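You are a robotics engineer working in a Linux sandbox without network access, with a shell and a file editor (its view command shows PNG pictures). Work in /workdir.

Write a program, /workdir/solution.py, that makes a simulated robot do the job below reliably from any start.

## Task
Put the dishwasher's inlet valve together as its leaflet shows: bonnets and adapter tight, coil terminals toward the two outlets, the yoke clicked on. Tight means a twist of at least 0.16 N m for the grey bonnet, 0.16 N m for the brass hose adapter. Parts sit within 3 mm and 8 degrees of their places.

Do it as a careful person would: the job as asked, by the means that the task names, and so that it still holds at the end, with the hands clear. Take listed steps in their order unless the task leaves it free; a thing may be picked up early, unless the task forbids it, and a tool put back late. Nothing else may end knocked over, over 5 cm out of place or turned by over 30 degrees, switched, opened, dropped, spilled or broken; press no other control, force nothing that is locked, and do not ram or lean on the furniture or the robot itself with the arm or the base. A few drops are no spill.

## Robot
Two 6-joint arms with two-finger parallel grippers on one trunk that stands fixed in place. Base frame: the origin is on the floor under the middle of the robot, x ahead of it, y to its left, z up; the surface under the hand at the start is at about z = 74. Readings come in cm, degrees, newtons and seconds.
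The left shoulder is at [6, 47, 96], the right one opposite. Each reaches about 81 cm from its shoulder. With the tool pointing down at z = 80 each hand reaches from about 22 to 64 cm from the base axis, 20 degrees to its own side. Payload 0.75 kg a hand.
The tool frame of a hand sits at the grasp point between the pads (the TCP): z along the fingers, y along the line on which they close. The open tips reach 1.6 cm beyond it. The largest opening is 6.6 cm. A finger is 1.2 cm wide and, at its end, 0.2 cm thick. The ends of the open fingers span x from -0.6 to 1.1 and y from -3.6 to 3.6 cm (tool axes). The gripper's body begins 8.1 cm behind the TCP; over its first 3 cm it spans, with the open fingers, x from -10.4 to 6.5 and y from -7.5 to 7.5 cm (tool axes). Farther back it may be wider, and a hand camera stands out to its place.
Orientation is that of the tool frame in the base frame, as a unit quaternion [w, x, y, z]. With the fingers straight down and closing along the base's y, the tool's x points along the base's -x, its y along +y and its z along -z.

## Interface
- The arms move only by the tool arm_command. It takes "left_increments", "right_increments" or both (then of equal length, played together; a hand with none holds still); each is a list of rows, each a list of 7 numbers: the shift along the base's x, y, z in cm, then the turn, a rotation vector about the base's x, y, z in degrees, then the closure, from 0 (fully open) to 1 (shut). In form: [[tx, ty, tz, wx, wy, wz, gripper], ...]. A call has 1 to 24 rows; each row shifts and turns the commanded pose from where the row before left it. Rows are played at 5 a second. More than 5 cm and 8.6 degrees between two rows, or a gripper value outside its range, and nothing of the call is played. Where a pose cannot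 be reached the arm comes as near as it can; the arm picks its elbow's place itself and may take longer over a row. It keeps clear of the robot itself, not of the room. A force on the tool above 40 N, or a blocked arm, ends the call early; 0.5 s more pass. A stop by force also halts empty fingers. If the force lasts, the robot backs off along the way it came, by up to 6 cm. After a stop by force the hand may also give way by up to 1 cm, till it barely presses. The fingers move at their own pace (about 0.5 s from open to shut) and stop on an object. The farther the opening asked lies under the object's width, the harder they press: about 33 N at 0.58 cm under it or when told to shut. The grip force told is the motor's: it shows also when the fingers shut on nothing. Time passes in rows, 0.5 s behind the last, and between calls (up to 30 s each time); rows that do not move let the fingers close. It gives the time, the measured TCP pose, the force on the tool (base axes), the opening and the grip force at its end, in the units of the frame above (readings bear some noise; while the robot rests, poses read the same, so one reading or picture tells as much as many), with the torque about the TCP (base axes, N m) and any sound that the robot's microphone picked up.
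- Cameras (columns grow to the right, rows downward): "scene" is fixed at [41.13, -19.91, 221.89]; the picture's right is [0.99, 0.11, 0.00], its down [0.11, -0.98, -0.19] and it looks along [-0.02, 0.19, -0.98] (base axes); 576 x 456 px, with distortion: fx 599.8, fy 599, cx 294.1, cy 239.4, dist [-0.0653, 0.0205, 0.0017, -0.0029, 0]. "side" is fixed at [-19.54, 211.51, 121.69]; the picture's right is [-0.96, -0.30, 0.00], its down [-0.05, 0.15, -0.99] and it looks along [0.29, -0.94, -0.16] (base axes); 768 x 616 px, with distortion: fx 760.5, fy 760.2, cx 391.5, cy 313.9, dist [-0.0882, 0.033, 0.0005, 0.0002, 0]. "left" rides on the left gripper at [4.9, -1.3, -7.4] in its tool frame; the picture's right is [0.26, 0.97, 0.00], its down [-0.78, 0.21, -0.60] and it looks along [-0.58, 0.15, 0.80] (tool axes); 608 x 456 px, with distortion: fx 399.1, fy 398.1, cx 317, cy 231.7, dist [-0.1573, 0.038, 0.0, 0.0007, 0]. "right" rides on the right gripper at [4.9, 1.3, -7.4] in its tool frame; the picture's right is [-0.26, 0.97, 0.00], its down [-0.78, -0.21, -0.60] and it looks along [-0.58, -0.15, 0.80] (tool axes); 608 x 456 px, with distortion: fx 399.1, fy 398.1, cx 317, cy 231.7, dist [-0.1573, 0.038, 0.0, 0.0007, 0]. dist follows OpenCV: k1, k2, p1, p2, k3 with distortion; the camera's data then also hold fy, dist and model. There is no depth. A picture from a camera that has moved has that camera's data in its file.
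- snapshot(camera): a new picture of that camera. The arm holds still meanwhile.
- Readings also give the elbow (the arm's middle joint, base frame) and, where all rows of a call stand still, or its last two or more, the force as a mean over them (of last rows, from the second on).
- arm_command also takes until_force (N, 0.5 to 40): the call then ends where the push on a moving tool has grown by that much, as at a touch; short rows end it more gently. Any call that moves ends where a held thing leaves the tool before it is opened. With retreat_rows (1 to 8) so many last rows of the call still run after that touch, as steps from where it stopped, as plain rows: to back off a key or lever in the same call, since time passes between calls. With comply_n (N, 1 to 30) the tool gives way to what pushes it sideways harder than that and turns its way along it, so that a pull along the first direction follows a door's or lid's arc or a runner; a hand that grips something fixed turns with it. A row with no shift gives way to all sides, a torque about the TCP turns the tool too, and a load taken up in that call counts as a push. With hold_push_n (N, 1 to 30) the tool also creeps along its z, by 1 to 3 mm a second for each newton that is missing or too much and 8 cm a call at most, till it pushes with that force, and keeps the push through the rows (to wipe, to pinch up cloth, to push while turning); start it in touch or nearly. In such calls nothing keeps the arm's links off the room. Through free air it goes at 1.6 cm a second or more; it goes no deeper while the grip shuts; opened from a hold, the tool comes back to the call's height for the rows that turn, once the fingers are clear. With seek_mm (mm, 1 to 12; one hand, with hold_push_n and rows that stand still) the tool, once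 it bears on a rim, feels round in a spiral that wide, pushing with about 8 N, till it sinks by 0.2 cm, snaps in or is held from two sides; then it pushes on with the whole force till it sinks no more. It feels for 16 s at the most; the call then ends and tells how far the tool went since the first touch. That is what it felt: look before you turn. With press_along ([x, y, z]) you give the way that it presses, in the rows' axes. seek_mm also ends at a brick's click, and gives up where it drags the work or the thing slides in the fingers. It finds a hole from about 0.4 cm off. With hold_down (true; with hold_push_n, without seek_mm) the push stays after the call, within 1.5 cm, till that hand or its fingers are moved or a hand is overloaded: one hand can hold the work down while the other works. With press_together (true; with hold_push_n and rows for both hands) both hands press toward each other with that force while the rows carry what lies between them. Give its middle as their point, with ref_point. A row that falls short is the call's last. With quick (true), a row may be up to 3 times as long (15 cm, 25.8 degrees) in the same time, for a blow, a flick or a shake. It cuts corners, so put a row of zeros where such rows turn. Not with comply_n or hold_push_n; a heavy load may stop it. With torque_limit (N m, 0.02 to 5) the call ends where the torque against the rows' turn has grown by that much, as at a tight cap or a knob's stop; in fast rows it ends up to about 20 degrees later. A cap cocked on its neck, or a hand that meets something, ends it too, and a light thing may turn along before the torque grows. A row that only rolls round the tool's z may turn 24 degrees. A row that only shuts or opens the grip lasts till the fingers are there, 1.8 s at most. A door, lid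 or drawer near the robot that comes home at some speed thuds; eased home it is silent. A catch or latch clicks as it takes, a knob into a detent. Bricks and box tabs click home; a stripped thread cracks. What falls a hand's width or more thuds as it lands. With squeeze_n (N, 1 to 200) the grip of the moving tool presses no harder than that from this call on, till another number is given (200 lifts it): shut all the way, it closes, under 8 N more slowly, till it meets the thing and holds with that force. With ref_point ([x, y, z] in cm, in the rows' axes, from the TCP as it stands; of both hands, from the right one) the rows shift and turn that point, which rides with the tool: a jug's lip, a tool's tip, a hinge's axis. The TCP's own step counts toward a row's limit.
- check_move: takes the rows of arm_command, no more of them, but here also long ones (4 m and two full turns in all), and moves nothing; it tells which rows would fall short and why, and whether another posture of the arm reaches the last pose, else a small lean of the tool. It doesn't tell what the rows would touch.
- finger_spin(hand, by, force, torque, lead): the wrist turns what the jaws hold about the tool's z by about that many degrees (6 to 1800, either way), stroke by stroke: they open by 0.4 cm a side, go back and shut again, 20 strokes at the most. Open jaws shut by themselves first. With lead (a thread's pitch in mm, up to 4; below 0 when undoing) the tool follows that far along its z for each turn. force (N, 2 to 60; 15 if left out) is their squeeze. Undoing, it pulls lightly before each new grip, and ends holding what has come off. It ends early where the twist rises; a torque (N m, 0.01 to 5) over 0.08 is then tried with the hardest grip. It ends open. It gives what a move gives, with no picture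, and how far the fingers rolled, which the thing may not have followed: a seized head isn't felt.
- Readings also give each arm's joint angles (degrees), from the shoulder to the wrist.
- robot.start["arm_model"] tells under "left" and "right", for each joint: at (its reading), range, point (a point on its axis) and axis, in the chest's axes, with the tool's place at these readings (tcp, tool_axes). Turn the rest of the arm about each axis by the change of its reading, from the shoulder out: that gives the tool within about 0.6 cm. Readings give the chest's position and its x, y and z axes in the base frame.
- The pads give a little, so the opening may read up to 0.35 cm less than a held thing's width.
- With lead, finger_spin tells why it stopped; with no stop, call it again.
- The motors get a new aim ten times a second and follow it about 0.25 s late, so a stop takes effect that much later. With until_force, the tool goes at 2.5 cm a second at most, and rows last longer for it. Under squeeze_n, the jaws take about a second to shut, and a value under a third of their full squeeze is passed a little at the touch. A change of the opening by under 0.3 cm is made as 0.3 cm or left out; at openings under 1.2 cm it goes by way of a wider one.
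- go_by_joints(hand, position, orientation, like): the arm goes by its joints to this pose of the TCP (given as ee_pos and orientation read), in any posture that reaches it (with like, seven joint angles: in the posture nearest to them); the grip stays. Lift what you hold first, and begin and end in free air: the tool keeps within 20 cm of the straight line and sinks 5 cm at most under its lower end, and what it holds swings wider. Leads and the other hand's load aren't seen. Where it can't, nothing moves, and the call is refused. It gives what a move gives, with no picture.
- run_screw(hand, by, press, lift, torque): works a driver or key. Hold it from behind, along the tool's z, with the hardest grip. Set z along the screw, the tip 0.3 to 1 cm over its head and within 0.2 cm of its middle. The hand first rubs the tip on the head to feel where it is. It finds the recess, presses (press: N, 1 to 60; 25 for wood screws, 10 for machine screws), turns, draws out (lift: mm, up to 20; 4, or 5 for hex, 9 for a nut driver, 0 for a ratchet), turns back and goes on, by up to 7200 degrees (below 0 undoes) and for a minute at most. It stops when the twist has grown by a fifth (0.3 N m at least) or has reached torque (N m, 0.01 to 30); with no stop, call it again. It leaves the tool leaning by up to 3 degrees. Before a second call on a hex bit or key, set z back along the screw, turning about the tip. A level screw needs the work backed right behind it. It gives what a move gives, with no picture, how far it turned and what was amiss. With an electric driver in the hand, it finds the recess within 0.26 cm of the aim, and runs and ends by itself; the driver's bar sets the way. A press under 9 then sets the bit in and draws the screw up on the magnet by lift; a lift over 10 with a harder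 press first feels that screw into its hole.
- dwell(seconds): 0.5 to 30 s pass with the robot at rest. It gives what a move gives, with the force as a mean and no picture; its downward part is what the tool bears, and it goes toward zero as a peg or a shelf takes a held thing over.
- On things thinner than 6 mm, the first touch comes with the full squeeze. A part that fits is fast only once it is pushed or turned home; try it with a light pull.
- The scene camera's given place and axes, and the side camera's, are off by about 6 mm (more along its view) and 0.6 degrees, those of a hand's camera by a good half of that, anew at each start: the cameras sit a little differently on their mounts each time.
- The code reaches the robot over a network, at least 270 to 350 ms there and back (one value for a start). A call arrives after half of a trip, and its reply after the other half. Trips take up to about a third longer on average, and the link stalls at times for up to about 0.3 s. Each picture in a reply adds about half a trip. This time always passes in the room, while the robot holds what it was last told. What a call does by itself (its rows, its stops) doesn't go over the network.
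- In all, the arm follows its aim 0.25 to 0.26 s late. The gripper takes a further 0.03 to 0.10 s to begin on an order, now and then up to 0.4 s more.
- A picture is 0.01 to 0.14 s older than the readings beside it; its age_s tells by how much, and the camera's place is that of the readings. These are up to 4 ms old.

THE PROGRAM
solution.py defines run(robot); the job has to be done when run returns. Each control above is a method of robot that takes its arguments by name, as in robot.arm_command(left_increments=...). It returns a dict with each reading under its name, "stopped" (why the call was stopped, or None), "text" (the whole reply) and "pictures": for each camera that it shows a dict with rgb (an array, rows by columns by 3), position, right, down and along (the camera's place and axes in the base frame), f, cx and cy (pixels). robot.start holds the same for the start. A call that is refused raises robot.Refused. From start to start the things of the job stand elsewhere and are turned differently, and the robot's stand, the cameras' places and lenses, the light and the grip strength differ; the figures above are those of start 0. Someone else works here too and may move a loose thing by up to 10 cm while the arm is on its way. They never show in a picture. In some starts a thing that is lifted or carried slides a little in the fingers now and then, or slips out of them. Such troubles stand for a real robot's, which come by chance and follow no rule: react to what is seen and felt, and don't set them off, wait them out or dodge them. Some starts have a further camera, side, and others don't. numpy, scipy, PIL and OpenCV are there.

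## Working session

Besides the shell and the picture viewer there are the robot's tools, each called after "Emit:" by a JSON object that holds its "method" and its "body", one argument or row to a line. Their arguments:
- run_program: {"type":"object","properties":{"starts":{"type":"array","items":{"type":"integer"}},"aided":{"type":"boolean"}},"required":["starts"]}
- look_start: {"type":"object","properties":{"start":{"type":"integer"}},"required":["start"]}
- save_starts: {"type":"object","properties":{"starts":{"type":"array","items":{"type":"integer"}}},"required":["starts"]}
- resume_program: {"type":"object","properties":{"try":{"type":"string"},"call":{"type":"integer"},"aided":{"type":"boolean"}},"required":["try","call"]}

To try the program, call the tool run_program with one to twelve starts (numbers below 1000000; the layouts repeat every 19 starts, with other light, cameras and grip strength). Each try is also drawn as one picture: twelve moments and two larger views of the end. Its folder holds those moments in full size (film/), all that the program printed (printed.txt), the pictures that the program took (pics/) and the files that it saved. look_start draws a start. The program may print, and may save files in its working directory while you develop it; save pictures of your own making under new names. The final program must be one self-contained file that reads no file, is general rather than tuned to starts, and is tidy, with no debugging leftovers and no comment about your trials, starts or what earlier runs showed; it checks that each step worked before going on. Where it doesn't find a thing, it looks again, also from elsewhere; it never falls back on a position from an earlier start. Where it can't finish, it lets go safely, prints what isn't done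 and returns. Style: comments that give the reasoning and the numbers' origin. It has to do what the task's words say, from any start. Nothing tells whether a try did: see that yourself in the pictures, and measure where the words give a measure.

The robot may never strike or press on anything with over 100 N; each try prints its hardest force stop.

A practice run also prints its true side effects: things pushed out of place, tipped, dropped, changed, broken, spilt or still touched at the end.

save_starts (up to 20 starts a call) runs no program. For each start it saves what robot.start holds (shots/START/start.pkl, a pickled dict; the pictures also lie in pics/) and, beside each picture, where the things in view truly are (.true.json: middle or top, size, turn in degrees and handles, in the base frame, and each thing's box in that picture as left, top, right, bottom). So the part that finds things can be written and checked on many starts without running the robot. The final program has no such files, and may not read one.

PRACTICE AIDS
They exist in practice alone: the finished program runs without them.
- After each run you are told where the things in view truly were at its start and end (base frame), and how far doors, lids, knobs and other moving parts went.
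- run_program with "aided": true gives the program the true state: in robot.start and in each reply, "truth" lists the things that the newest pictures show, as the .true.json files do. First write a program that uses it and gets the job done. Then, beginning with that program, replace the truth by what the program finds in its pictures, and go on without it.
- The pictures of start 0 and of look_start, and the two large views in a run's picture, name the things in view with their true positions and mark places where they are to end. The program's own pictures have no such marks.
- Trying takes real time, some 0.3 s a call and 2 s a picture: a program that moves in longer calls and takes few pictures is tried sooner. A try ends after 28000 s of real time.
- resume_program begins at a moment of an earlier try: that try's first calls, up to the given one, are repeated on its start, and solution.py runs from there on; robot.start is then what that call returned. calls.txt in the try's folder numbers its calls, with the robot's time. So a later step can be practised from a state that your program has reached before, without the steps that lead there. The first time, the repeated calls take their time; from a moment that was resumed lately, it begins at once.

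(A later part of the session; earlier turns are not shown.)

```bash
cd /workdir; cat src/d_kin.py src/e_parts.py
```

```text
# ----------------------------------------------------------------------------
# The arms. Lengths and ranges are those of the robot's arm_model; joints are
# waist, shoulder, elbow, forearm roll, wrist pitch and hand roll.
# ----------------------------------------------------------------------------
UPPER_ARM, FOREARM, HAND = np.array([5.955, 0.0, 30.0]), 30.0, 19.97
JOINT_AXES = (Z, Y, Y, Z, Y, Z)
JOINT_LINKS = (shift(), pose(UPPER_ARM), shift(z=FOREARM), shift(), shift(), shift(z=HAND))
# Inside the stops; the elbow and the wrist pitch also stay clear of straight, where Cartesian rows get stuck.
JOINT_LOW = np.array([-170, -95, 26, -165, 12, -168])
JOINT_HIGH = np.array([170, 68, 165, 165, 123, 168])


def joint_frames(shoulder, joints):
    """The frame behind each joint and, last, the tool's."""
    frames, frame = [], pose(shoulder)
    for angle, axis, link in zip(joints, JOINT_AXES, JOINT_LINKS):
        frames.append(frame @ turn(angle * axis))
        frame = frames[-1] @ link
    return frames + [frame]


def joint_angles(shoulder, tools):
    """Inverse kinematics (elbow up) of one tool pose or a stack; out of reach, the elbow comes out straight."""
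    wrist = tools[..., :3, 3] - HAND * tools[..., :3, 2] - shoulder
    reach, upper = np.linalg.norm(wrist, axis=-1), norm(UPPER_ARM)
    waist = np.arctan2(wrist[..., 1], wrist[..., 0])
    chord = np.arccos(wrist[..., 2] / reach)
    at_shoulder, at_wrist = (np.arccos(np.clip((a * a + reach ** 2 - b * b) / (2 * a * reach), -1, 1))
                             for a, b in ((upper, FOREARM), (FOREARM, upper)))
    lift, slope = chord - at_shoulder - np.arctan2(UPPER_ARM[0], UPPER_ARM[2]), chord + at_wrist
    side = np.stack([-np.sin(waist), np.cos(waist), 0 * waist], -1)
    along = np.stack([np.cos(waist) * np.sin(slope), np.sin(waist) * np.sin(slope), np.cos(slope)], -1)
    m = np.stack([np.cross(side, along), side, along], -2) @ tools[..., :3, :3]
    return np.degrees(np.stack([waist, lift, slope - lift, np.arctan2(m[..., 1, 2], m[..., 0, 2]),
                                np.arccos(m[..., 2, 2].clip(-1, 1)), np.arctan2(m[..., 2, 1], -m[..., 2, 0])], -1))


def joint_room(joints):
    """Degrees left to the nearest limit."""
    return np.minimum(joints - JOINT_LOW, JOINT_HIGH - joints).min(-1)


class Tool:
    """Where the fingers truly are: the read joint angles plus unknown offsets, on a base that is a little off."""

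    def __init__(self, belief, shoulder):
        self.base = Link(belief, None, pose(shoulder), (0.8, 0.8, 0.8, 0.5, 0.5, 0.5))
        # The fingertips lie 2 to 6 degrees off the readings, and most of that arises in the wrist.
        self.index = belief.add(self, (0.7, 0.7, 0.7, 4, 4, 4))
        self.offsets = np.zeros(6)
        self.joints = np.zeros(6)

    def correct(self, change):
        self.offsets += change

    def frames(self, joints):
        return [self.base.local @ frame for frame in joint_frames((0, 0, 0), joints + self.offsets)]

    def joints_for(self, tools):
        """The joint readings at which the tool truly has the given pose (or stack of poses)."""
        return joint_angles(0, inv(self.base.local) @ tools) - self.offsets

    @property
    def pose(self):
        return self.frames(self.joints)[-1]

    def chain(self):
        base, slopes = self.base.chain()
        *frames, tool = self.frames(self.joints)
        back = inv(tool)
        slopes = adjoint(back @ base) @ slopes
        slopes[:, self.index] = np.stack([adjoint(back @ f)[:, 3:] @ a for f, a in zip(frames, JOINT_AXES)], 1)
        return tool, slopes


# ----------------------------------------------------------------------------
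# The parts, as measured in calibrated hand-camera pictures. A part's frame has
# its origin under its middle and z up as it stands in the valve. The body's
# origin lies between the two seats, with the outlets toward -y.
# ----------------------------------------------------------------------------
INLET, SEATS = (0.0, 5.4), ((-3.0, 0.0), (3.0, 0.0))
LEAFLET_WIDTH = 42.0
PLATE_TOP, SEAT_FLOOR, SEAT_RIM, INLET_RIM = 0.3, 2.83, 3.4, 5.0


def body_shape():
    s = Shape()
    s.block((-6.2, -2.6, 0), (6.2, 7.4, PLATE_TOP))
    s.frame((-6.2, -2.6), (6.2, 7.4), PLATE_TOP)
    s.block((-3, -1.07, 0), (3, 1.07, 1.86))
    s.block((-0.97, 0, 0), (0.97, 5.4, 1.87))
    for side, seat in zip((-1, 1), SEATS):
        for y in (-1.4, 6.0):
            s.ring(0.275, PLATE_TOP, shift(5.2 * side, y))
        s.line((-3, 1.07 * side, 1.86), (3, 1.07 * side, 1.86), weight=0.5)
        s.line((0.97 * side, 1.07, 1.87), (0.97 * side, 5.4, 1.87), weight=0.5)
        at = shift(*seat)
        s.lathe([(1.79, PLATE_TOP, 1), (1.79, 2.2, 0), (1.6, SEAT_FLOOR, 0)], at=at)
        s.tube(1.28, 1.6, SEAT_FLOOR - 0.1, SEAT_RIM, at)
        s.wall(1.72, 2.5, 1.72, 3.3, at)
        s.ring(1.6, SEAT_RIM, at)
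        s.ring(1.28, SEAT_RIM, at)
        s.ring(0.385, SEAT_FLOOR, at, weight=2)
        s.lathe([(0.6, 1.8, 0), (0.6, 3.4, 0), (0.55, 4.4, 0), (0.5, 4.71, 1)], at=at @ shift(z=1.23) @ turn(90 * X))
    at = shift(*INLET)
    s.lathe([(1.44, PLATE_TOP, 1), (1.44, 2.5, 0)], at=at)
    s.tube(1.01, 1.26, 2.4, INLET_RIM, at)
    s.wall(1.33, 3.8, 1.33, 4.9, at)
    s.ring(1.26, INLET_RIM, at)
    s.ring(1.01, INLET_RIM, at)
    return s.done()


def restrictor_shape():
    s = Shape(0.15)
    s.lathe([(0.95, 0.08, 1), (0.95, 1.21, 1)])
    s.ring(0.235, 1.31, weight=2)
    return s.done()


def strainer_shape():
    s = Shape(0.15)
    s.lathe([(0.96, 0.08, 1), (0.96, 2.0, 1)])
    s.ring(0.735, 2.0)
    return s.done()


def adapter_shape():
    s = Shape(0.2)
    s.lathe([(1.72, 0.1, 1), (1.72, 2.13, 0.5)], bore=1.36)
    s.lathe([(1.55, 1.9, 0), (1.55, 2.15, 0), (1.55, 2.5, 1), (0.69, 2.9, 0), (0.69, 3.85, 0.5)])
    s.ring(0.55, 3.85)
    s.ring(1.36, 0.0)
    return s.done()


def diaphragm_shape():
    s = Shape(0.15)
    s.lathe([(1.2, 0.1, 0), (1.2, 0.15, 1), (1.2, 0.2, 0)])
    s.tube(0, 1.1, 0, 0.3)
    s.tube(0, 0.94, 0, 0.6)
    s.lathe([(0.945, 0.4, 1), (0.945, 1.6, 1)], bore=0.66)
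    s.ring(0.66, 1.6)
    return s.done()


def plunger_shape():
    s = Shape(0.15)
    s.lathe([(0.595, 0.08, 0.5), (0.595, 3.15, 0.3), (0.33, 3.2, 0), (0.33, 3.92, 2)])
    return s.done()


def bonnet_shape():
    s = Shape(0.2)
    s.lathe([(2.13, 0.05, 1), (2.13, 1.95, 1)], bore=1.73)
    s.ring(1.73, 0.0)
    s.tube(0.7, 2.13, 1.3, 1.95)
    s.lathe([(0.955, 2.0, 0.3), (0.955, 5.9, 1)])
    return s.done()


def coil_shape():
    s = Shape(0.2)
    s.box((-1.82, -1.82, 0), (1.82, 1.82, 3), corner=0.16)
    s.box((-1.11, -2.34, 1.3), (1.11, -1.7, 2.6), 0.5, 0.16)
    s.block((-0.6, -3.3, 1.69), (0.6, -2.3, 2.29))
    for side in (-1, 1):
        s.ring(1.035, 1.5 + 1.5 * side)
        for z in (1.69, 2.29):
            s.line((0.58 * side, -2.34, z), (0.58 * side, -3.3, z))
        for y in (-1.1, 1.1):
            s.line((1.81 * side, y, 0.1), (1.81 * side, y, 2.9))
    return s.done()


def yoke_shape():
    s = Shape(0.2)
    s.box((-4.72, -1.5, 0), (4.72, 1.5, 0.78), corner=0.05)
    s.box((-1.09, -0.97, 0.78), (1.09, 0.97, 1.95), 0.5, 0.15, foot=False)
    for seat in SEATS:
        s.ring(1.02, 0.78, shift(*seat))
        s.ring(1.02, 0.0, shift(*seat))
    return s.done()


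def block_shape():
    s = Shape(0.3)
    s.box((-4.03, -1.82, 0), (4.03, 1.82, 1.62), corner=0.1)
    for x in (-2.2, 2.2):
        s.ring(0.68, 1.62, shift(x))
    return s.done()


def leaflet_shape(width):
    """The leaflet on its stand, from the middle of its foot line; it leans back along x."""
    s = Shape()
    s.frustum((-0.5, 20, -width / 2, width / 2, 0), (13, 15, -width / 2, width / 2, 27))
    return s.done()


# Ranges of hue, saturation and brightness, wide enough for the cameras' colour casts and for shade.
GREY = ((-30, 330), (0, 0.33), (0.3, 9))
COLOURS = {"diaphragm": ((-12, 15), (0.45, 1), (0, 9)), "orange coil": ((16, 33), (0.55, 1), (0, 9)),
           "plunger block": ((22, 39), (0.22, 0.68), (0.3, 9)), "adapter": ((33, 50), (0.62, 1), (0, 9)),
           "strainer": ((35, 58), (0.38, 1), (0, 9)), "restrictor": ((100, 150), (0.28, 1), (0, 9)),
           "blue coil": ((200, 235), (0.38, 1), (0, 9)), "yoke": ((-30, 330), (0, 0.45), (0, 0.62))}


class Kind:
    """A kind of part.

    grips: where the fingers may take it, as (point, closing axis or None for any radius, width); the first
    is the one for fitting it. rests: how else than upright it can lie, as (rotation vector, moves to right it).
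    turns: how many turns about z look alike. lean: the tilt from which it safely rocks back upright when let go
    (half of what tips it). squeeze: newtons, light for thin plastic and rubber. screws: the height and the width
    of the grip for screwing it, and the newtons to press it with.
    """

    def __init__(self, name, shape, grips=(), rests=(), turns=1, lean=0, squeeze=25, screws=None):
        self.name, self.shape, self.grips = name, shape, grips
        self.colour = COLOURS.get(name, GREY)
        self.lean, self.squeeze, self.screws = lean, squeeze, screws
        self.round = turns > 2
        self.spins = np.array([turn(360 / turns * k * Z) for k in range(turns)])
        self.points = shape.creases[:, :3]
        self.middle = (self.points.min(0) + self.points.max(0)) / 2
        self.size = np.linalg.norm(self.points, axis=1).max()
        self.radius = np.linalg.norm(self.points - self.middle, axis=1).max()
        self.rests = [(self.standing(turn(vector)), moves) for vector, moves in [(0 * Z, 0), *rests]]

    def standing(self, tilt):
        """The part at a tilt, with its middle over the origin and its lowest point at z = 0."""
        tilted = tilt @ pose(-self.middle)
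        return shift(z=-min(apply(tilted, self.points)[:, 2].min(), tilted[2, 3])) @ tilted


def round_kind(name, shape, grips, rests, **traits):
    return Kind(name, shape, [((0, 0, z), None, width) for z, width in grips],
                [(tilt * Y, 1 + (tilt == 180)) for tilt in rests], 24, **traits)


def coil_kind(name):
    return Kind(name, coil_shape(), [((0, 0, 2.0), X, 3.62), ((0, 1.2, 1.5), Z, 3.0)],
                [(-90 * X, 1), (180 * X, 2), (90 * Y, 2), (-90 * Y, 2)], lean=15)


BODY = Kind("valve body", body_shape(), [((*INLET, 4.0), toward(a), 2.66) for a in (90, 45, 135, 0)], squeeze=200)
RESTRICTOR = round_kind("restrictor", restrictor_shape(), [(1.1, 1.9), (0.65, 1.9)], (90, 180), lean=20, squeeze=12)
STRAINER = round_kind("strainer", strainer_shape(), [(1.55, 1.92), (1.0, 1.92)], (90, 180), lean=15, squeeze=12)
ADAPTER = round_kind("adapter", adapter_shape(), [(1.4, 3.44)], (90,), lean=15, screws=(1.5, 3.44, 12))
DIAPHRAGM = round_kind("diaphragm", diaphragm_shape(), [(1.2, 1.89)], (100, 180), lean=20, squeeze=12)
PLUNGER = round_kind("plunger", plunger_shape(), [(2.4, 1.19), (1.6, 1.19)], (90,), squeeze=15)
BONNET = round_kind("bonnet", bonnet_shape(), [(4.3, 1.91), (3.3, 1.91), (1.1, 4.26)], (107,), lean=20,
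                    screws=(2.65, 1.91, 15))
BLUE_COIL, ORANGE_COIL = coil_kind("blue coil"), coil_kind("orange coil")
YOKE = Kind("yoke", yoke_shape(), [((0, 0, 1.5), Y, 1.94), ((0, 0, 1.5), X, 2.18)], [(180 * X, 2), (90 * X, 1)], 2, 15)
BLOCK = Kind("plunger block", block_shape(), turns=2)


class Seat:
    """A part's place in the valve. Heights are those of the part's underside over the table.

    gates: the heights just above each edge that it has to pass, where the hand takes aim. mouth: the last of
    these edges. free: where it is let go. home: where it ends.
    """

    def __init__(self, kind, at, gates, mouth, free, home):
        self.kind, self.at, self.gates, self.mouth, self.free, self.home = kind, at, gates, mouth, free, home
        self.part, self.turned, self.done = None, 0.0, False

    def take_in(self, part, body):
        """Declares a part that has just been let go to be in this seat."""
        self.part, self.turned = part, 0.0
        part.parent = body
        part.reset(body, shift(*self.at, self.free if self.kind.screws else self.home), part.slack())
        part.lost = False

    def holds_its_part(self):
        """Whether the part is seen where it belongs, well within the 3 mm and 8 degrees that are allowed."""
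        place = self.part.local
        askew = np.abs(wrap(heading(place[:3, 0]), 360 / len(self.kind.spins))) * (not self.kind.round)
        return (norm(place[:2, 3] - self.at) < 0.25 and place[2, 3] < self.home + 0.3
                and angle_between(place[:3, 2], Z) < 6 and askew < 5)


def leaflet_steps():
    """The steps in the leaflet's order. Seen from the outlets, it has the blue coil on the left."""
    return [Seat(RESTRICTOR, INLET, [5.55], INLET_RIM, 4.55, 2.6),
            Seat(STRAINER, INLET, [5.55], INLET_RIM, 4.15, 3.9),
            Seat(ADAPTER, INLET, [6.45], 5.2, 4.8, 4.0),
            *(Seat(DIAPHRAGM, at, [3.95], SEAT_RIM, 2.9, 2.8) for at in SEATS),
            *(Seat(PLUNGER, at, [4.95], 4.4, 3.65, 3.6) for at in SEATS),
            *(Seat(BONNET, at, [8.15, 5.8], 3.8, 3.2, 2.6) for at in SEATS),
            *(Seat(kind, at, [9.2], 8.6, 4.75, 4.6) for kind, at in zip((BLUE_COIL, ORANGE_COIL), SEATS)),
            Seat(YOKE, (0.0, 0.0), [9.2], 8.6, 7.7, 7.6)]
```

```bash
cd /workdir; cat src/f_arm.py src/g_bench.py
```

```text
SHOULDERS = {"left": (6.0, 47.0, 96.0), "right": (6.0, -47.0, 96.0)}
# The hand cameras as the robot reports them in the tool frame (shift, rotation vector).
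MOUNTS = {"left": (4.87, -1.28, -7.38, -31.17, -23.98, 72.45), "right": (4.86, 1.28, -7.32, -25.69, -33.34, 100.85)}
WIDEST = 6.6
TIP = 1.69                           # the fingertips' z in the tool frame
PAD = np.array([0.33, 0, TIP - 0.4])  # where they hold a part
# Friction keeps each moving joint PLAY degrees behind its command, and gravity adds SAG.
PLAY, SAG = np.array([0.3, 0.9, 0.35, 0.12, 0.15, 0.2]), np.array([0, 0.7, 0.5, 0, -0.2, 0])
STROKE = 3.0  # well over the 1.8 cm within which friction holds the hand at its height


class Trouble(Exception):
    """A step didn't go as planned; the job looks around and plans anew."""


class NoWay(Trouble):
    """A hand can't get to a pose; nothing has moved."""


def finger_section(side, width, depth):
    """A finger's cross-section (x0, x1, y0, y1, z) at a depth behind its tip; it tapers toward the tip."""
    return (-0.12 - 0.36 * depth, 0.86 + 0.2 * depth,
            side * (width / 2 + 0.012 + 0.1 * depth), side * (width / 2 + 0.23 + 0.425 * depth), TIP - depth)


@functools.lru_cache(maxsize=200)
def finger_shape(width):
    shape = Shape()
    for side in (-1, 1):
        near, far = finger_section(side, width, 0), finger_section(side, width, 9)
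        shape.frustum(near, far)
        shape.line((0.05, near[2], TIP), (0.65, near[2], TIP), weight=4)
        for corner, depth in (((1, 3, 4), 2.2), ((0, 2, 4), 3.5)):
            shape.line(np.take(finger_section(side, width, 0.15), corner),
                       np.take(finger_section(side, width, depth), corner))
    return shape.done()


def box_points(low, high):
    grid = np.stack(np.meshgrid(*(np.linspace(a, b, int((b - a) / 1.7) + 2) for a, b in zip(low, high))), -1)
    grid = grid.reshape(-1, 3)
    return grid[np.sum((grid == low) | (grid == high), 1) + (grid[:, 2] == high[2]) > 1]


# The finger rail, the two camera mounts and the wrist, as the other hand's camera shows them, with 4 mm to spare.
HAND_BOXES = (((-3.0, -7.9, -12.5), (3.0, 7.9, -7.7)), ((3.0, -2.9, -9.5), (6.9, 2.9, -6.7)),
              ((-10.8, -3.5, -15), (-3.0, 3.5, -9.9)), ((-3.5, -3.5, -23), (3.5, 3.5, -17)))
HAND_POINTS = np.concatenate([box_points(low, high) for low, high in HAND_BOXES])


@functools.lru_cache(maxsize=200)
def hand_points(width):
    """Points all over the hand, to keep it clear of things."""
    points = []
    for side in (-1, 1):
        for depth in (0, 0.4, 0.8, 1.3, 1.9, 2.6, 3.5, 4.6, 6, 7.5, 9):
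            x0, x1, y0, y1, z = finger_section(side, width, depth)
            points += [(x, y, z) for x in np.linspace(x0, x1, 3 + (depth > 2)) for y in (y0, (y0 + y1) / 2, y1)]
    return np.r_[points, HAND_POINTS]


class Arm:
    """Moves one arm. All poses given to it are true ones; the filter's model turns them into readings."""

    def __init__(self, robot, name, belief):
        self.robot, self.name = robot, name
        self.shoulder = np.array(SHOULDERS[name])
        self.tool = Tool(belief, self.shoulder)
        self.camera = Link(belief, self.tool, step(MOUNTS[name]), (0.4, 0.4, 0.4, 0.4, 0.4, 0.4))
        self.read(robot.start)
        self.command = self.joints.copy()  # the commanded pose, as joint angles
        self.bias = -SAG                   # command less reading, apart from the friction
        self.closure = 0.0
        self.held, self.held_width = None, 0.0
        self.sounds = ""  # what was heard during its moves

    @property
    def joints(self):
        return self.tool.joints

    @property
    def pose(self):
        return self.tool.pose

    def read(self, reply):
        w, x, y, z = reply[self.name + "_orientation"]
        tool = pose(reply[self.name + "_ee_pos"], Rotation.from_quat([x, y, z, w]).as_matrix())
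        self.tool.joints = joint_angles(self.shoulder, tool)
        self.width = reply[self.name + "_gripper_width"]
        self.force = np.array(reply[self.name + "_force"])
        self.torque = np.array(reply[self.name + "_wrist_torque"])
        self.reply = reply

    def snapshot(self):
        picture = Picture(self.robot.snapshot(camera=self.name)["pictures"][self.name])
        # The camera's place is a later reading than the last move's, and the arm creeps in between.
        self.tool.joints = joint_angles(self.shoulder, picture.given @ inv(step(MOUNTS[self.name])))
        return picture

    def play(self, rows, **options):
        """Plays rows of shifts and turns. Returns why it was stopped, or None."""
        rows = [[*map(float, row), self.closure] for row in rows]
        for first in range(0, len(rows), 24):
            self.read(self.robot.arm_command(**{self.name + "_increments": rows[first:first + 24]}, **options))
            self.sounds += "".join(line for line in self.reply["text"].splitlines() if line.startswith("heard"))
            if self.reply["stopped"] or "hold_push_n" in options:
                self.command = self.joints.copy()
            if "out of reach" in self.reply["text"]:
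                self.go_by_joints(self.pose)
                raise Trouble(f"the {self.name} arm couldn't follow its rows")
            if self.held and self.closure == 1 and self.width < self.held_width - 0.45:
                part, self.held = self.held, None
                part.attach(None)
                part.lost = True
                raise Trouble(f"the {part.kind.name} slipped out of the fingers")
            if self.reply["stopped"]:
                return self.reply["stopped"]
        return None

    def send(self, commands):
        """Plays commanded joint angles, one row each, through free air or into a light touch."""
        tools = [joint_frames(self.shoulder, joints)[-1] for joints in [self.command, *commands]]
        rows = []
        for a, b in zip(tools, tools[1:]):
            move = np.r_[b[:3, 3] - a[:3, 3], rotvec(b @ inv(a))]
            parts = int(max(norm(move[:3]) / 4.9, norm(move[3:]) / 8.5)) + 1
            rows += [move / parts] * parts
        self.command = commands[-1]
        if self.play(rows):
            raise Trouble(f"the {self.name} arm was stopped: {self.reply['stopped']}")

    def go_by_joints(self, goal):
        """A move that also makes the commanded pose known, which the rows only ever change."""
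        self.command = self.tool.joints_for(goal)
        tool = joint_frames(self.shoulder, self.command)[-1]
        x, y, z, w = Rotation.from_matrix(tool[:3, :3]).as_quat().tolist()
        self.read(self.robot.go_by_joints(hand=self.name, position=tool[:3, 3].tolist(), orientation=[w, x, y, z]))

    def follow(self, path):
        """Follows a path of joint readings, leading each joint by its friction."""
        lead, last, commands = self.command - self.joints, self.joints, []
        for joints in path:
            share = np.clip(np.abs(joints - last) / 0.1, 0, 1)
            lead = lead + share * (self.bias + PLAY * np.sign(joints - last) - lead)
            commands.append(joints + lead)
            last = joints
        moved = np.abs(path[-1] - [self.joints, *path][-min(4, len(path) + 1)]) > 0.4
        self.send(commands + commands[-1:] * 2)
        self.bias = self.bias + 0.5 * moved * (path[-1] - self.joints)

    def paced(self, corners, pace):
        """Rows along straight joint-space legs, at most `pace` cm or twice as many degrees apart, eased at the ends."""
        dense = np.array([corners[0], *(q for a, b in zip(corners, corners[1:]) for q in np.linspace(a, b, 13)[1:])])
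        tools = [joint_frames(self.shoulder, joints)[-1] for joints in dense]
        moves = [six(inv(a) @ b) for a, b in zip(tools, tools[1:])]
        length = np.cumsum([0, *(max(norm(m[:3]), norm(m[3:]) / 2) + 1e-6 for m in moves)])
        count = int(length[-1] / pace) + 1
        strides = np.r_[0.4, np.ones(count), 0.5, 0.2] if count > 2 else np.ones(count)
        marks = np.cumsum(strides) / strides.sum() * length[-1]
        return np.stack([np.interp(marks, length, column) for column in dense.T], 1)

    def slide(self, goal, pace=1.0):
        """Moves along a straight line."""
        start = self.pose
        move, spin = goal[:3, 3] - start[:3, 3], rotvec(goal @ inv(start))
        count = int(max(norm(move) / pace, norm(spin) / (5 * pace))) + 1
        tools = [pose(start[:3, 3] + s * move, rot(s * spin) @ start[:3, :3]) for s in np.arange(1, count + 1) / count]
        self.follow(np.clip(self.tool.joints_for(np.array(tools)), JOINT_LOW - 6, JOINT_HIGH + 3))

    def lift(self, height):
        self.slide(shift(z=height) @ self.pose, 0.8)

    def stroke(self, depth=0.0, change=0.0, sway=False):
        """Rises and comes straight down again, to `depth` under the commanded pose with a `change` of its joints.

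        The waist has no part in a plumb stroke, so friction holds it; `sway` shakes it loose at the top.
        """
        end = joint_frames(self.shoulder, self.command + change)[-1]
        swing_by = [-1.1, -1.1, -0.5, 0.0, 0.2, 0.2] if sway else [0.0]
        heights = [STROKE] * len(swing_by) + [*np.arange(0.2 - depth, STROKE - 0.1, 0.4)[::-1], *[-depth] * 3]
        commands = joint_angles(self.shoulder, np.array([shift(z=height) @ end for height in heights]))
        rise = np.linspace(self.command, commands[0], 4)[1:]
        commands[:len(swing_by), 0] += swing_by
        self.send([*rise, *commands])

    def correction(self, goal, turning=False):
        """The change of the joints that takes the tool to a pose, or only to its position."""
        return self.tool.joints_for(goal if turning else pose(goal[:3, 3], self.pose[:3, :3])) - self.joints

    def aim(self, goal, tolerance):
        """Rehearses a stroke until it ends on a pose.

        Friction makes single nudges jump by millimetres, but the same stroke ends within 0.3 mm each time.
        """
        for attempt in range(5):
            miss, askew = goal[:3, 3] - self.pose[:3, 3], norm(rotvec(goal @ inv(self.pose)))
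            if attempt and norm(miss[:2]) < tolerance and abs(miss[2]) < 0.1 and askew < 1:
                return
            if norm(miss) > 2 * STROKE or askew > 15:
                raise Trouble(f"the {self.name} hand is too far off to take aim")
            # From afar the stroke first stops short; close by, part of the miss is chance and is left alone.
            change = self.correction(shift(z=0.3 * (norm(miss) > 1)) @ goal, askew > 0.7)
            change *= 1.0 if norm(miss) > 0.15 else 0.6
            aside = abs(np.radians(change[0])) * norm((goal[:3, 3] - self.shoulder)[:2])
            self.stroke(change=change, sway=aside > 0.7 * tolerance)

    def open(self, width):
        self.closure = float(np.clip(1 - width / WIDEST, 0, 1))
        self.play([np.zeros(6)])

    def shut(self, squeeze):
        self.closure = 1.0
        self.play([np.zeros(6)] * 2, squeeze_n=squeeze)
        self.held_width = self.width


# ----------------------------------------------------------------------------
# What stands on the bench, and keeping track of it
# ----------------------------------------------------------------------------
TABLE = 74.0
PLATFORM = (18.5, 84.5)  # x of its front and z of its top, each with the arm's own margin of 1.3 cm
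DOWN = turn(180 * Y)
ANY_LEAFLET = (leaflet_shape(200), shift(54, 0, TABLE))  # it stands behind the parts, at the edge of the reach


class Thing(Link):
    def __init__(self, belief, kind):
        super().__init__(belief, None, shift(40, 5, TABLE), np.zeros(6))
        self.kind, self.shape, self.lost = kind, kind.shape, True

    def put(self, place, doubt):
        """Declares the thing to be resting on the table, within about `doubt` cm of a place."""
        self.reset(None, place, self.rest_sigma(doubt, place))
        self.lost = False

    def rest_sigma(self, doubt, place):
        spins = not self.kind.round or abs(place[2, 2]) < 0.9
        level = (0.01, 0.1, 0.1) if self.kind is BODY else (0.025, 0.4, 0.4)
        return np.array([doubt, doubt, *level, min(doubt * 40 / self.kind.size, 8) if spins else 0.1])

    def slack(self):
        """How it is apt to stray unnoticed, in its parent's axes: in the hand, in the valve or on the table."""
        if isinstance(self.parent, Tool):
            return np.array([0.06, 0.01, 0.1, 0.5, 2.5, 0.5])
        if self.parent:
            return np.array([0.04, 0.04, 0.1, 1, 1, 0.1 if self.kind.round else 2])
        return self.rest_sigma(0.1, self.local)

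    @property
    def pivot(self):
        return PAD if isinstance(self.parent, Tool) else apply(self.local, self.kind.middle)

    @property
    def middle(self):
        return apply(self.pose, self.kind.middle)


class Shot:
    """A picture with the readings that go with it, so that it can be used again once the arm is known better."""

    def __init__(self, arm):
        self.arm, self.picture = arm, arm.snapshot()
        self.joints, self.width = arm.joints, arm.width

    def chain(self):
        """The camera's chain as it stood then; with this, a shot can serve the filter as a reference."""
        tool = self.arm.tool
        now, tool.joints = tool.joints, self.joints
        result = self.arm.camera.chain()
        tool.joints = now
        return result

    @property
    def camera(self):
        return self.arm.tool.frames(self.joints)[-1] @ self.arm.camera.local

    def pixels(self, points):
        return self.picture.project(apply(inv(self.camera), points))

    def on_level(self, pixel, z):
        camera = self.camera
        ray = camera[:3, :3] @ self.picture.rays(pixel)
        return camera[:3, 3] + ray * (z - camera[2, 3]) / ray[2]

    def in_front(self, solids):
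        """The fingers and other solids (shape, place), in the camera's frame."""
        back = inv(self.camera)
        return [(finger_shape(round(self.width, 1)), inv(self.arm.camera.local))] + [
            (shape, back @ place) for shape, place in solids]

    def faces(self, points):
        """Which points are near enough, and seen steeply enough, for things there to be made out."""
        camera = self.camera
        rays = points - camera[:3, 3]
        distance = np.linalg.norm(rays, axis=-1)
        return (distance < 45) & (-rays[..., 2] > 0.6 * distance) & (rays @ camera[:3, 2] > 0.6 * distance)

    def sees(self, points, solids=(), margin=3):
        """Which points are in the picture and not hidden."""
        local = apply(inv(self.camera), points)
        seen = (local[..., 2] > 1) & self.picture.inside(self.picture.project(local), margin)
        for shape, place in self.in_front(solids):
            seen[seen] = ~shape.hides(inv(place)[:3, 3], apply(inv(place), local[seen]))
        return seen


class Bench:
    def __init__(self, robot):
        self.belief = Belief()
        self.arms = {name: Arm(robot, name, self.belief) for name in SHOULDERS}
        # In the order of searching: what is plain to see comes first and is then masked.
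        self.things = [Thing(self.belief, kind) for kind in (
            BODY, ORANGE_COIL, BLUE_COIL, ADAPTER, STRAINER, RESTRICTOR, DIAPHRAGM, DIAPHRAGM, BLOCK, YOKE,
            BONNET, BONNET, PLUNGER, PLUNGER)]
        self.body = self.things[0]
        self.leaflets = []  # (shape, place)

    @property
    def present(self):
        return [thing for thing in self.things if not thing.lost and not (thing.parent is self.body and self.body.lost)]

    @property
    def carrier(self):
        return next((arm for arm in self.arms.values() if arm.held), None)

    def nearest_arm(self, point):
        return min(self.arms.values(), key=lambda arm: norm(arm.shoulder - point))

    def solids(self, thing=None):
        """Shapes and places of all that may hide a thing."""
        return [(other.shape, other.pose) for other in self.present if other is not thing]

    def measure(self, shot, thing, slack):
        """Matches a thing near its expected place, allowing it to have strayed by `slack` (sigmas in its parent)."""
        place = self.belief.relation(thing, shot)[0]
        cov = 2 * self.belief.spread(thing, shot) + thing.in_own_axes(slack) + reading_noise(place)
        return match(shot.picture, thing.shape, place, cov, shot.in_front(self.solids(thing)))

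    def check(self, shot, thing):
        """Corrects a thing's place by a picture. True if it is there, False if it isn't, None if it can't be told."""
        slack = strayed = thing.slack()
        seen = self.measure(shot, thing, slack)
        if seen.in_view < 0.2:
            return None
        # What is in the hand can't be mistaken for anything else, so it is sought farther afield.
        for factor in (5, 14) if thing is shot.arm.held else (5,):
            if seen.support < 0.62:
                wider = self.measure(shot, thing, factor * slack)
                if wider.support > seen.support + 0.12:
                    seen, strayed = wider, 0.6 * factor * slack
        if seen.support < 0.38:
            return None if seen.in_view < 0.45 else False
        if self.belief.surprise(thing, shot, seen.place, seen.information) > 3.5:
            thing.loosen(2 * strayed)
        self.belief.update(thing, shot, seen.place, seen.information)
        return True

    def look(self, arm, *focus):
        """Takes a picture and corrects the places of some things by it; each has to be about where it should."""
        shot = Shot(arm)
        for thing in focus:
            if not thing.lost and self.check(shot, thing) is False:
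                thing.lost = True
                raise Trouble(f"the {thing.kind.name} isn't where it should be")

    def frontier(self, points):
        """How far each point is from the robot's own platform and from the leaflets, or from where they may stand."""
        platform = np.linalg.norm((points[:, ::2] - PLATFORM).clip(min=0), axis=1)
        return np.min([platform, *(shape.distance(apply(inv(place), points))
                                   for shape, place in self.leaflets or [ANY_LEAFLET])], 0)

    def gap(self, points, ignore=()):
        """The least distance of some points from the leaflet and the things."""
        least = self.frontier(points).min()
        for thing in self.present:
            if thing not in ignore:
                local = apply(inv(thing.pose), points)
                local = local[np.linalg.norm(local, axis=1) < thing.kind.size + 3]
                if len(local):
                    least = min(least, thing.shape.distance(local).min())
        return least

    def clearance(self, tool, width, held=None):
        """The least distance of a hand, and of what it holds, from the table, the leaflet and the things."""
        points = hand_points(round(float(width), 1))
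        if held is not None:
            points = np.r_[points, apply(held.local, held.kind.points[::3])]
        points = apply(tool, points)
        return min(points[:, 2].min() - TABLE, self.gap(points, [held]))

    def route(self, arm, goal):
        """Corners of a path, in joint angles, over whatever stands between a hand and a pose; None if there is none."""
        start, last = arm.pose, arm.tool.joints_for(goal)
        if joint_room(last) < 0:
            return None
        ends = [(tool[:3, 3], self.clearance(tool, arm.width, arm.held)) for tool in (start, goal)]
        for rise, inward in ((0, 0), (1.5, 0), (3, 0), (5, 0), (5, 2), (8, 0), (8, 3), (12, 4), (17, 6), (12, 12)):
            # Drawing the hand in keeps it within reach and off the leaflet.
            over = [pose(rise * Z - inward * toward(heading(tool[:3, 3] - arm.shoulder))) @ tool
                    for tool in (start, goal)]
            corners = [arm.joints, *np.clip(arm.tool.joints_for(np.array(over)), JOINT_LOW, JOINT_HIGH), last]
            tools = (arm.tool.frames(joints)[-1] for joints in arm.paced(corners, 1.5))
            # 2 cm covers the sag of the arm; near its ends a path needn't be clearer than they are.
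            if all(self.clearance(tool, arm.width, arm.held)
                   >= min(2.0, *(gap - 0.2 + 0.3 * norm(tool[:2, 3] - end[:2]) for end, gap in ends)) for tool in tools):
                return corners
        return None

    def travel(self, arm, goal):
        corners = self.route(arm, goal)
        if corners is None:
            raise NoWay(f"the {arm.name} arm has no clear way")
        arm.follow(arm.paced(corners, 2.2 if arm.held else 3.2))
        # What the arm's model misses changes with its posture.
        arm.tool.base.loosen((0.01, 0.01, 0.01, 0.02, 0.02, 0.02))

    def face(self, arm, point, distance=18.0, earlier=()):
        """Takes a hand's camera to where it looks down on a point, if it can from another side than `earlier`.

        Returns the direction in which the camera then stands from the point.
        """
        spot = apply(arm.camera.local, distance * unit((0, -0.2, 1)))  # in the picture, just above the fingers
        outward = pose(point) @ turn(heading(point - arm.shoulder) * Z)
        tools = np.array([outward @ turn(-tilt * Y) @ DOWN @ turn(roll * Z) @ pose(-spot)
                          for tilt in (-15, 0, 15, 30, 45) for roll in range(0, 360, 30)])
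        joints = arm.tool.joints_for(tools)
        sides = ((tools @ arm.camera.local)[:, :3, 3] - point) / distance
        costs = 0.1 * np.abs(joints - arm.joints).sum(1) + 200 * (0.85 - sides[:, 2]).clip(min=0)
        costs += sum(100 * (0.7 - np.linalg.norm(sides - side, axis=1)).clip(min=0) for side in earlier)
        for index, in cheapest(np.where(joint_room(joints) > 3, costs, np.inf)):
            if self.clearance(tools[index], arm.width, arm.held) > 2 and self.route(arm, tools[index]):
                self.travel(arm, tools[index])
                return sides[index]
        raise NoWay(f"the {arm.name} hand has nowhere to look from")

    def park(self, busy=None):
        """Sends the arms, but for a busy one, to their own sides."""
        for arm in self.arms.values():
            if arm is not busy and norm((arm.pose - parking(arm))[:3, 3]) > 6:
                self.travel(arm, parking(arm))


def parking(arm):
    return pose(arm.shoulder * (0, 1.07, 0) + (32, 0, 102)) @ DOWN
```

```bash
cd /workdir; cat src/h_find.py
```

```text
# ----------------------------------------------------------------------------
# Finding things
# ----------------------------------------------------------------------------
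CELL = 0.25
PLAN = np.moveaxis(np.mgrid[17:80:CELL, -38:48:CELL, TABLE:TABLE + 1], 0, -1)[:, :, 0]  # what the hands can reach


def covered(picture, solids):
    """Which pixels some solids cover; they are given as (shape, place in the camera's frame)."""
    mask = np.zeros(picture.rgb.shape[:2], np.uint8)
    for shape, place in solids:
        for hull in shape.hulls:
            local = apply(place, hull)
            local = local[local[:, 2] > 0.7 * np.linalg.norm(local[:, :2], axis=1)]
            if len(local):
                cv2.fillConvexPoly(mask, cv2.convexHull(picture.project(local).astype(np.int32)), 1)
    return mask


def grown(mask, pixels):
    return cv2.dilate(mask, np.ones((2 * pixels + 1,) * 2)) > 0


def leaflet_place(shots):
    """The middle of the leaflet's foot line, which is a long step from the grey table to white card; or None."""
    steps, counts = np.zeros((2, *PLAN.shape[:2]), np.float32)
    for shot in shots:
        seen = shot.sees(PLAN)
        level = np.log(shot.picture.sample(cv2.blur(shot.picture.rgb, (3, 3)).min(2), shot.pixels(PLAN)) + 5.0)
        both = seen[4:] & seen[:-4]
        steps[2:-2] += both * np.clip((level[4:] - level[:-4]) / 0.3, -1, 1)
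        counts[2:-2] += both
    steps /= np.maximum(counts, 1)
    best, place = 0.5, None
    for yaw in np.arange(-30, 30.1, 1.0):
        along = np.arange(-LEAFLET_WIDTH / 2, LEAFLET_WIDTH / 2, CELL)[:, None] * toward(yaw + 90)[:2] / CELL
        line = np.zeros((len(along) + 1,) * 2, np.float32)
        line[tuple(np.round(along + len(along) // 2).astype(int).T)] = 1 / len(along)
        scores = cv2.filter2D(steps, -1, line, borderType=cv2.BORDER_CONSTANT)
        if scores.max() > best:
            # The white face begins about 6 mm behind the card's lower edge.
            best, place = scores.max(), pose(PLAN.reshape(-1, 3)[scores.argmax()], rot(yaw * Z)) @ shift(-0.6)
    return place


class Search:
    """The search for one lost thing in one picture."""

    def __init__(self, bench, shot, thing):
        self.shot, self.picture, self.kind = shot, shot.picture, thing.kind
        self.others = shot.in_front(bench.solids() + bench.leaflets)
        self.riders = [(other.shape, other.local) for other in bench.things if other.parent is thing]
        self.free = ~grown(covered(self.picture, self.others), 5)
        self.painted = self.picture.painted(self.kind.colour) & self.free
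        self.edges = self.picture.any_edge * self.free
        self.askew = np.sqrt(bench.belief.spread(shot, None).diagonal()[3:].max())  # how far the camera may be off

    def in_front(self, place):
        return self.others + [(shape, place @ local) for shape, local in self.riders]

    def spots(self):
        """Where there are edges in the thing's colour with plain table around them, as (how clearly, point)."""
        points = PLAN + 1.5 * Z
        pixels = self.shot.pixels(points)
        seen = self.shot.faces(points) & self.picture.inside(pixels)
        own, others = (self.picture.sample(self.edges * mask, pixels) * seen / np.float32(255)
                       for mask in (self.painted, ~self.painted))
        scale = min(self.kind.radius, 0.8 * self.kind.size) / CELL
        blobs = cv2.GaussianBlur(own, (0, 0), 0.55 * scale) - cv2.GaussianBlur(own + others / 2, (0, 0), 1.5 * scale)
        peaks = seen & (blobs > 0.06) & (blobs == cv2.dilate(blobs, np.ones((2 * int(scale) + 1,) * 2)))
        return list(zip(blobs[peaks], points[peaks]))

    def guesses(self, spot):
        """Places near a spot where the outline fits well: the best of each rest, and the best in other turns."""
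        shot, kind, back = self.shot, self.kind, inv(self.shot.camera)
        per_cm, pixel = self.picture.focal[0] / norm(apply(back, spot)), shot.pixels(spot)
        stride = int(kind.radius * per_cm / 35) + 1
        reach = int((1.0 + 0.3 * kind.radius) * per_cm / stride)
        found = {}
        for number, (rest, _) in enumerate(kind.rests):
            height = apply(rest, kind.middle)[2]
            for yaw in np.arange(0, 360 / len(kind.spins) if abs(rest[2, 2]) > 0.99 else 360, 7.5):
                stance = shift(z=-height) @ turn(yaw * Z) @ rest
                place = back @ pose(shot.on_level(pixel, TABLE + height)) @ stance
                _, _, pixels, normals, weights = self.picture.outline(kind.shape, place, self.in_front(place))
                if len(pixels) < 12:
                    continue
                scores = self.picture.best_shifts(pixels, normals, weights, reach, stride)
                moved = (np.array(np.unravel_index(scores.argmax(), scores.shape))[::-1] - reach) * stride
                if scores.max() > found.get((number, yaw // 90), (0,))[0]:
                    found[number, yaw // 90] = (scores.max(), number,
                                                pose(shot.on_level(pixel + moved, TABLE + height)) @ stance)
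        ranked = sorted(found.values(), key=lambda guess: -guess[0])
        return [place for rank, (score, number, place) in enumerate(ranked) if score > ranked[0][0] - 0.15
                and sum(other[1] == number for other in ranked[:rank]) < 1 + 2 * (number == 0 or rank < 3)]

    def fit(self, place):
        axes = adjoint(inv(place) @ pose(apply(place, self.kind.middle)))
        sigma = np.array([0.15, 0.15, 0, 0, 0, 4]) + self.askew * np.array([0.05, 0.05, 0.3, 1, 1, 0])
        place = inv(self.shot.camera) @ place
        return match(self.picture, self.kind.shape, place, axes @ np.diag(sigma ** 2) @ axes.T, self.in_front(place))

    def rate(self, place):
        """How well a place is borne out (0 to 1), and by how many points of the outline.

        The outline has to lie on edges, hold the thing's colour and have plain table around it.
        """
        seen = self.fit(place)
        mask = covered(self.picture, [(self.kind.shape, seen.place)])
        around = self.free & grown(mask, 12) & ~grown(mask, 4)
        colour = np.sum(self.painted & (mask > 0)) / (mask.sum() + 1)
        clutter = self.edges[around].sum() / 255 / (around.sum() + 1)
        return seen.support * min(colour / 0.5, 1) - max(clutter - 0.3, 0), seen.points


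def likeliest(guesses, searches):
    """The guess that some pictures bear out best: (mean rating, lowest rating, place)."""
    best = (-np.inf, 0, 0, None)
    for place in guesses:
        ratings, points = np.transpose([search.rate(place) for search in searches])
        # Each point on an edge speaks for a guess and each one off against it; a slight edge to the upright one.
        evidence = np.sum((ratings - 0.4) * points) + (place[2, 2] > 0.9) * 0.04 * points.sum()
        if evidence > best[0]:
            best = (evidence, np.average(ratings, weights=points + 1), ratings.min(), place)
    return best[1:]


class Finder:
    def __init__(self, bench):
        self.bench = bench
        self.sides = []  # (point, direction) of the views so far

    def shoot(self, point, distance, arm=None):
        """A picture of a point, from another side than the last ones."""
        arm = arm or self.bench.carrier or self.bench.nearest_arm(point)
        self.bench.park(busy=arm)
        earlier = [side for other, side in self.sides[-12:] if norm(other - point) < 6]
        self.sides.append((point, self.bench.face(arm, point, distance, earlier)))
        return Shot(arm)

    def sweep(self, start, distance):
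        """Yields pictures till all that the hands can reach has been in view, working outward from a point."""
        cells = PLAN[20:-30:12, 28:-16:12].reshape(-1, 3) + Z
        while len(cells):
            first = np.linalg.norm(cells - start, axis=1).argmin()
            target = cells[np.linalg.norm(cells - cells[first], axis=1) < 0.4 * distance].mean(0)
            cells = np.delete(cells, first, 0)
            try:
                shot = self.shoot(target, distance)
            except NoWay:
                continue
            near = np.linalg.norm(cells - shot.camera[:3, 3], axis=1) < 1.35 * distance
            cells = cells[~(near & shot.sees(cells, margin=25) & shot.sees(cells + 2 * Z) & shot.sees(cells - Z))]
            yield shot

    def candidates(self, thing, shots, witnesses=()):
        """Yields (guesses, the searches that bear the best of them out, that one) for the spots in some pictures."""
        searches = [Search(self.bench, shot, thing) for shot in [*shots, *witnesses]]
        spots = [(clarity, spot, search) for search in searches[:len(shots)] for clarity, spot in search.spots()]
        for _, spot, search in sorted(spots, key=lambda row: -row[0])[:8 + 2 * len(shots)]:
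            guesses = search.guesses(spot)
            rating, _, place = likeliest(guesses, [search])
            if rating > 0.42:
                # Pictures agree on a place only once the arms are calibrated.
                points = apply(place, thing.kind.points[::4])
                panel = [search] + [other for other in searches if other is not search and search.askew < 1
                                    and other.shot.faces(points).all()
                                    and other.shot.sees(points, self.bench.solids()).mean() > 0.9][:3]
                rating, _, place = likeliest(guesses, panel)
                if rating > 0.42:
                    yield guesses, panel, place

    def find(self, thing, shots, witnesses=()):
        """Finds a lost thing in some pictures and makes sure of it by a close look. True if that worked."""
        for guesses, panel, place in self.candidates(thing, shots, witnesses):
            middle = apply(place, thing.kind.middle)
            try:
                close = Search(self.bench, self.shoot(middle, 15 + thing.kind.radius), thing)
            except NoWay:
                continue
            rating, _, place = likeliest(guesses + close.guesses(middle), [*panel, close])
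            if rating > 0.47 and close.rate(place)[0] > 0.38:
                thing.put(place, 1.0)
                for search in (close, panel[0]):
                    seen = search.fit(place)
                    self.bench.belief.update(thing, search.shot, seen.place, seen.information)
                return True
        return False

    def search(self, thing):
        """Looks for a lost thing: where it was, then farther and farther around, then all over from closer by."""
        for distance in (27, 20):
            shots = []
            for shot in self.sweep(thing.middle, distance):
                if self.find(thing, [shot], shots[-3:]):
                    return True
                shots = [*shots[-3:], shot]
        return False

    def calibrate(self, body):
        """Views the body from all sides with each hand, which gives the arms' errors. Returns the pictures."""
        bench, belief, prior, sightings, shots = self.bench, self.bench.belief, self.bench.belief.cov.copy(), [], []
        for arm, distance in itertools.product(bench.arms.values(), (27, 25, 23, 21, 20, 19, 18)):
            shot = self.shoot(body.middle, distance, arm)
            if not any(other.arm is arm for other in shots):
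                # The fingers tell how the camera sits on the hand.
                seen = match(shot.picture, finger_shape(shot.width), inv(arm.camera.local),
                             belief.spread(arm.tool, arm.camera))
                sightings.append((arm.tool, arm.camera, seen.place, seen.information))
                belief.update(*sightings[-1])
            shots.append(shot)
            seen = bench.measure(shot, body, np.zeros(6))
            if seen.support > 0.55:
                sightings.append((body, shot, seen.place, seen.information))
                belief.update(*sightings[-1])
        # The first updates were linearised far from the truth, so all are made again from where they ended.
        for _ in range(3):
            belief.cov = prior.copy()
            for sighting in sightings:
                belief.update(*sighting)
        if len(sightings) < len(shots) or max(belief.surprise(*sighting) for sighting in sightings) > 6:
            raise Trouble("the views of the valve body don't agree")
        return shots

    def survey(self):
        """Finds the body, calibrates the arms on it, and finds the leaflet and the parts."""
        bench, body = self.bench, self.bench.body
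        for arm in bench.arms.values():
            arm.go_by_joints(parking(arm))
        shots = list(self.sweep(np.array([30, 40, TABLE]), 30))
        place = next((search.shot.camera @ search.fit(place).place
                      for _, (search,), place in self.candidates(body, shots) if search.rate(place)[0] > 0.55), None)
        if place is None:
            raise Trouble("the valve body is nowhere to be seen")
        body.put(shift(*place[:2, 3], TABLE) @ turn(heading(place[:3, 0]) * Z), 5.0)
        shots += self.calibrate(body)
        place = leaflet_place(shots)
        if place is None:
            raise Trouble("the leaflet is nowhere to be seen")
        # The next bench's leaflet stands to the right of this one, a little farther back.
        bench.leaflets = [(leaflet_shape(LEAFLET_WIDTH), place),
                          (leaflet_shape(60), pose(place[:3, 3] + (2, -30 - LEAFLET_WIDTH / 2, 0)))]
        for thing in bench.things:
            if thing.lost:
                self.find(thing, shots)
```

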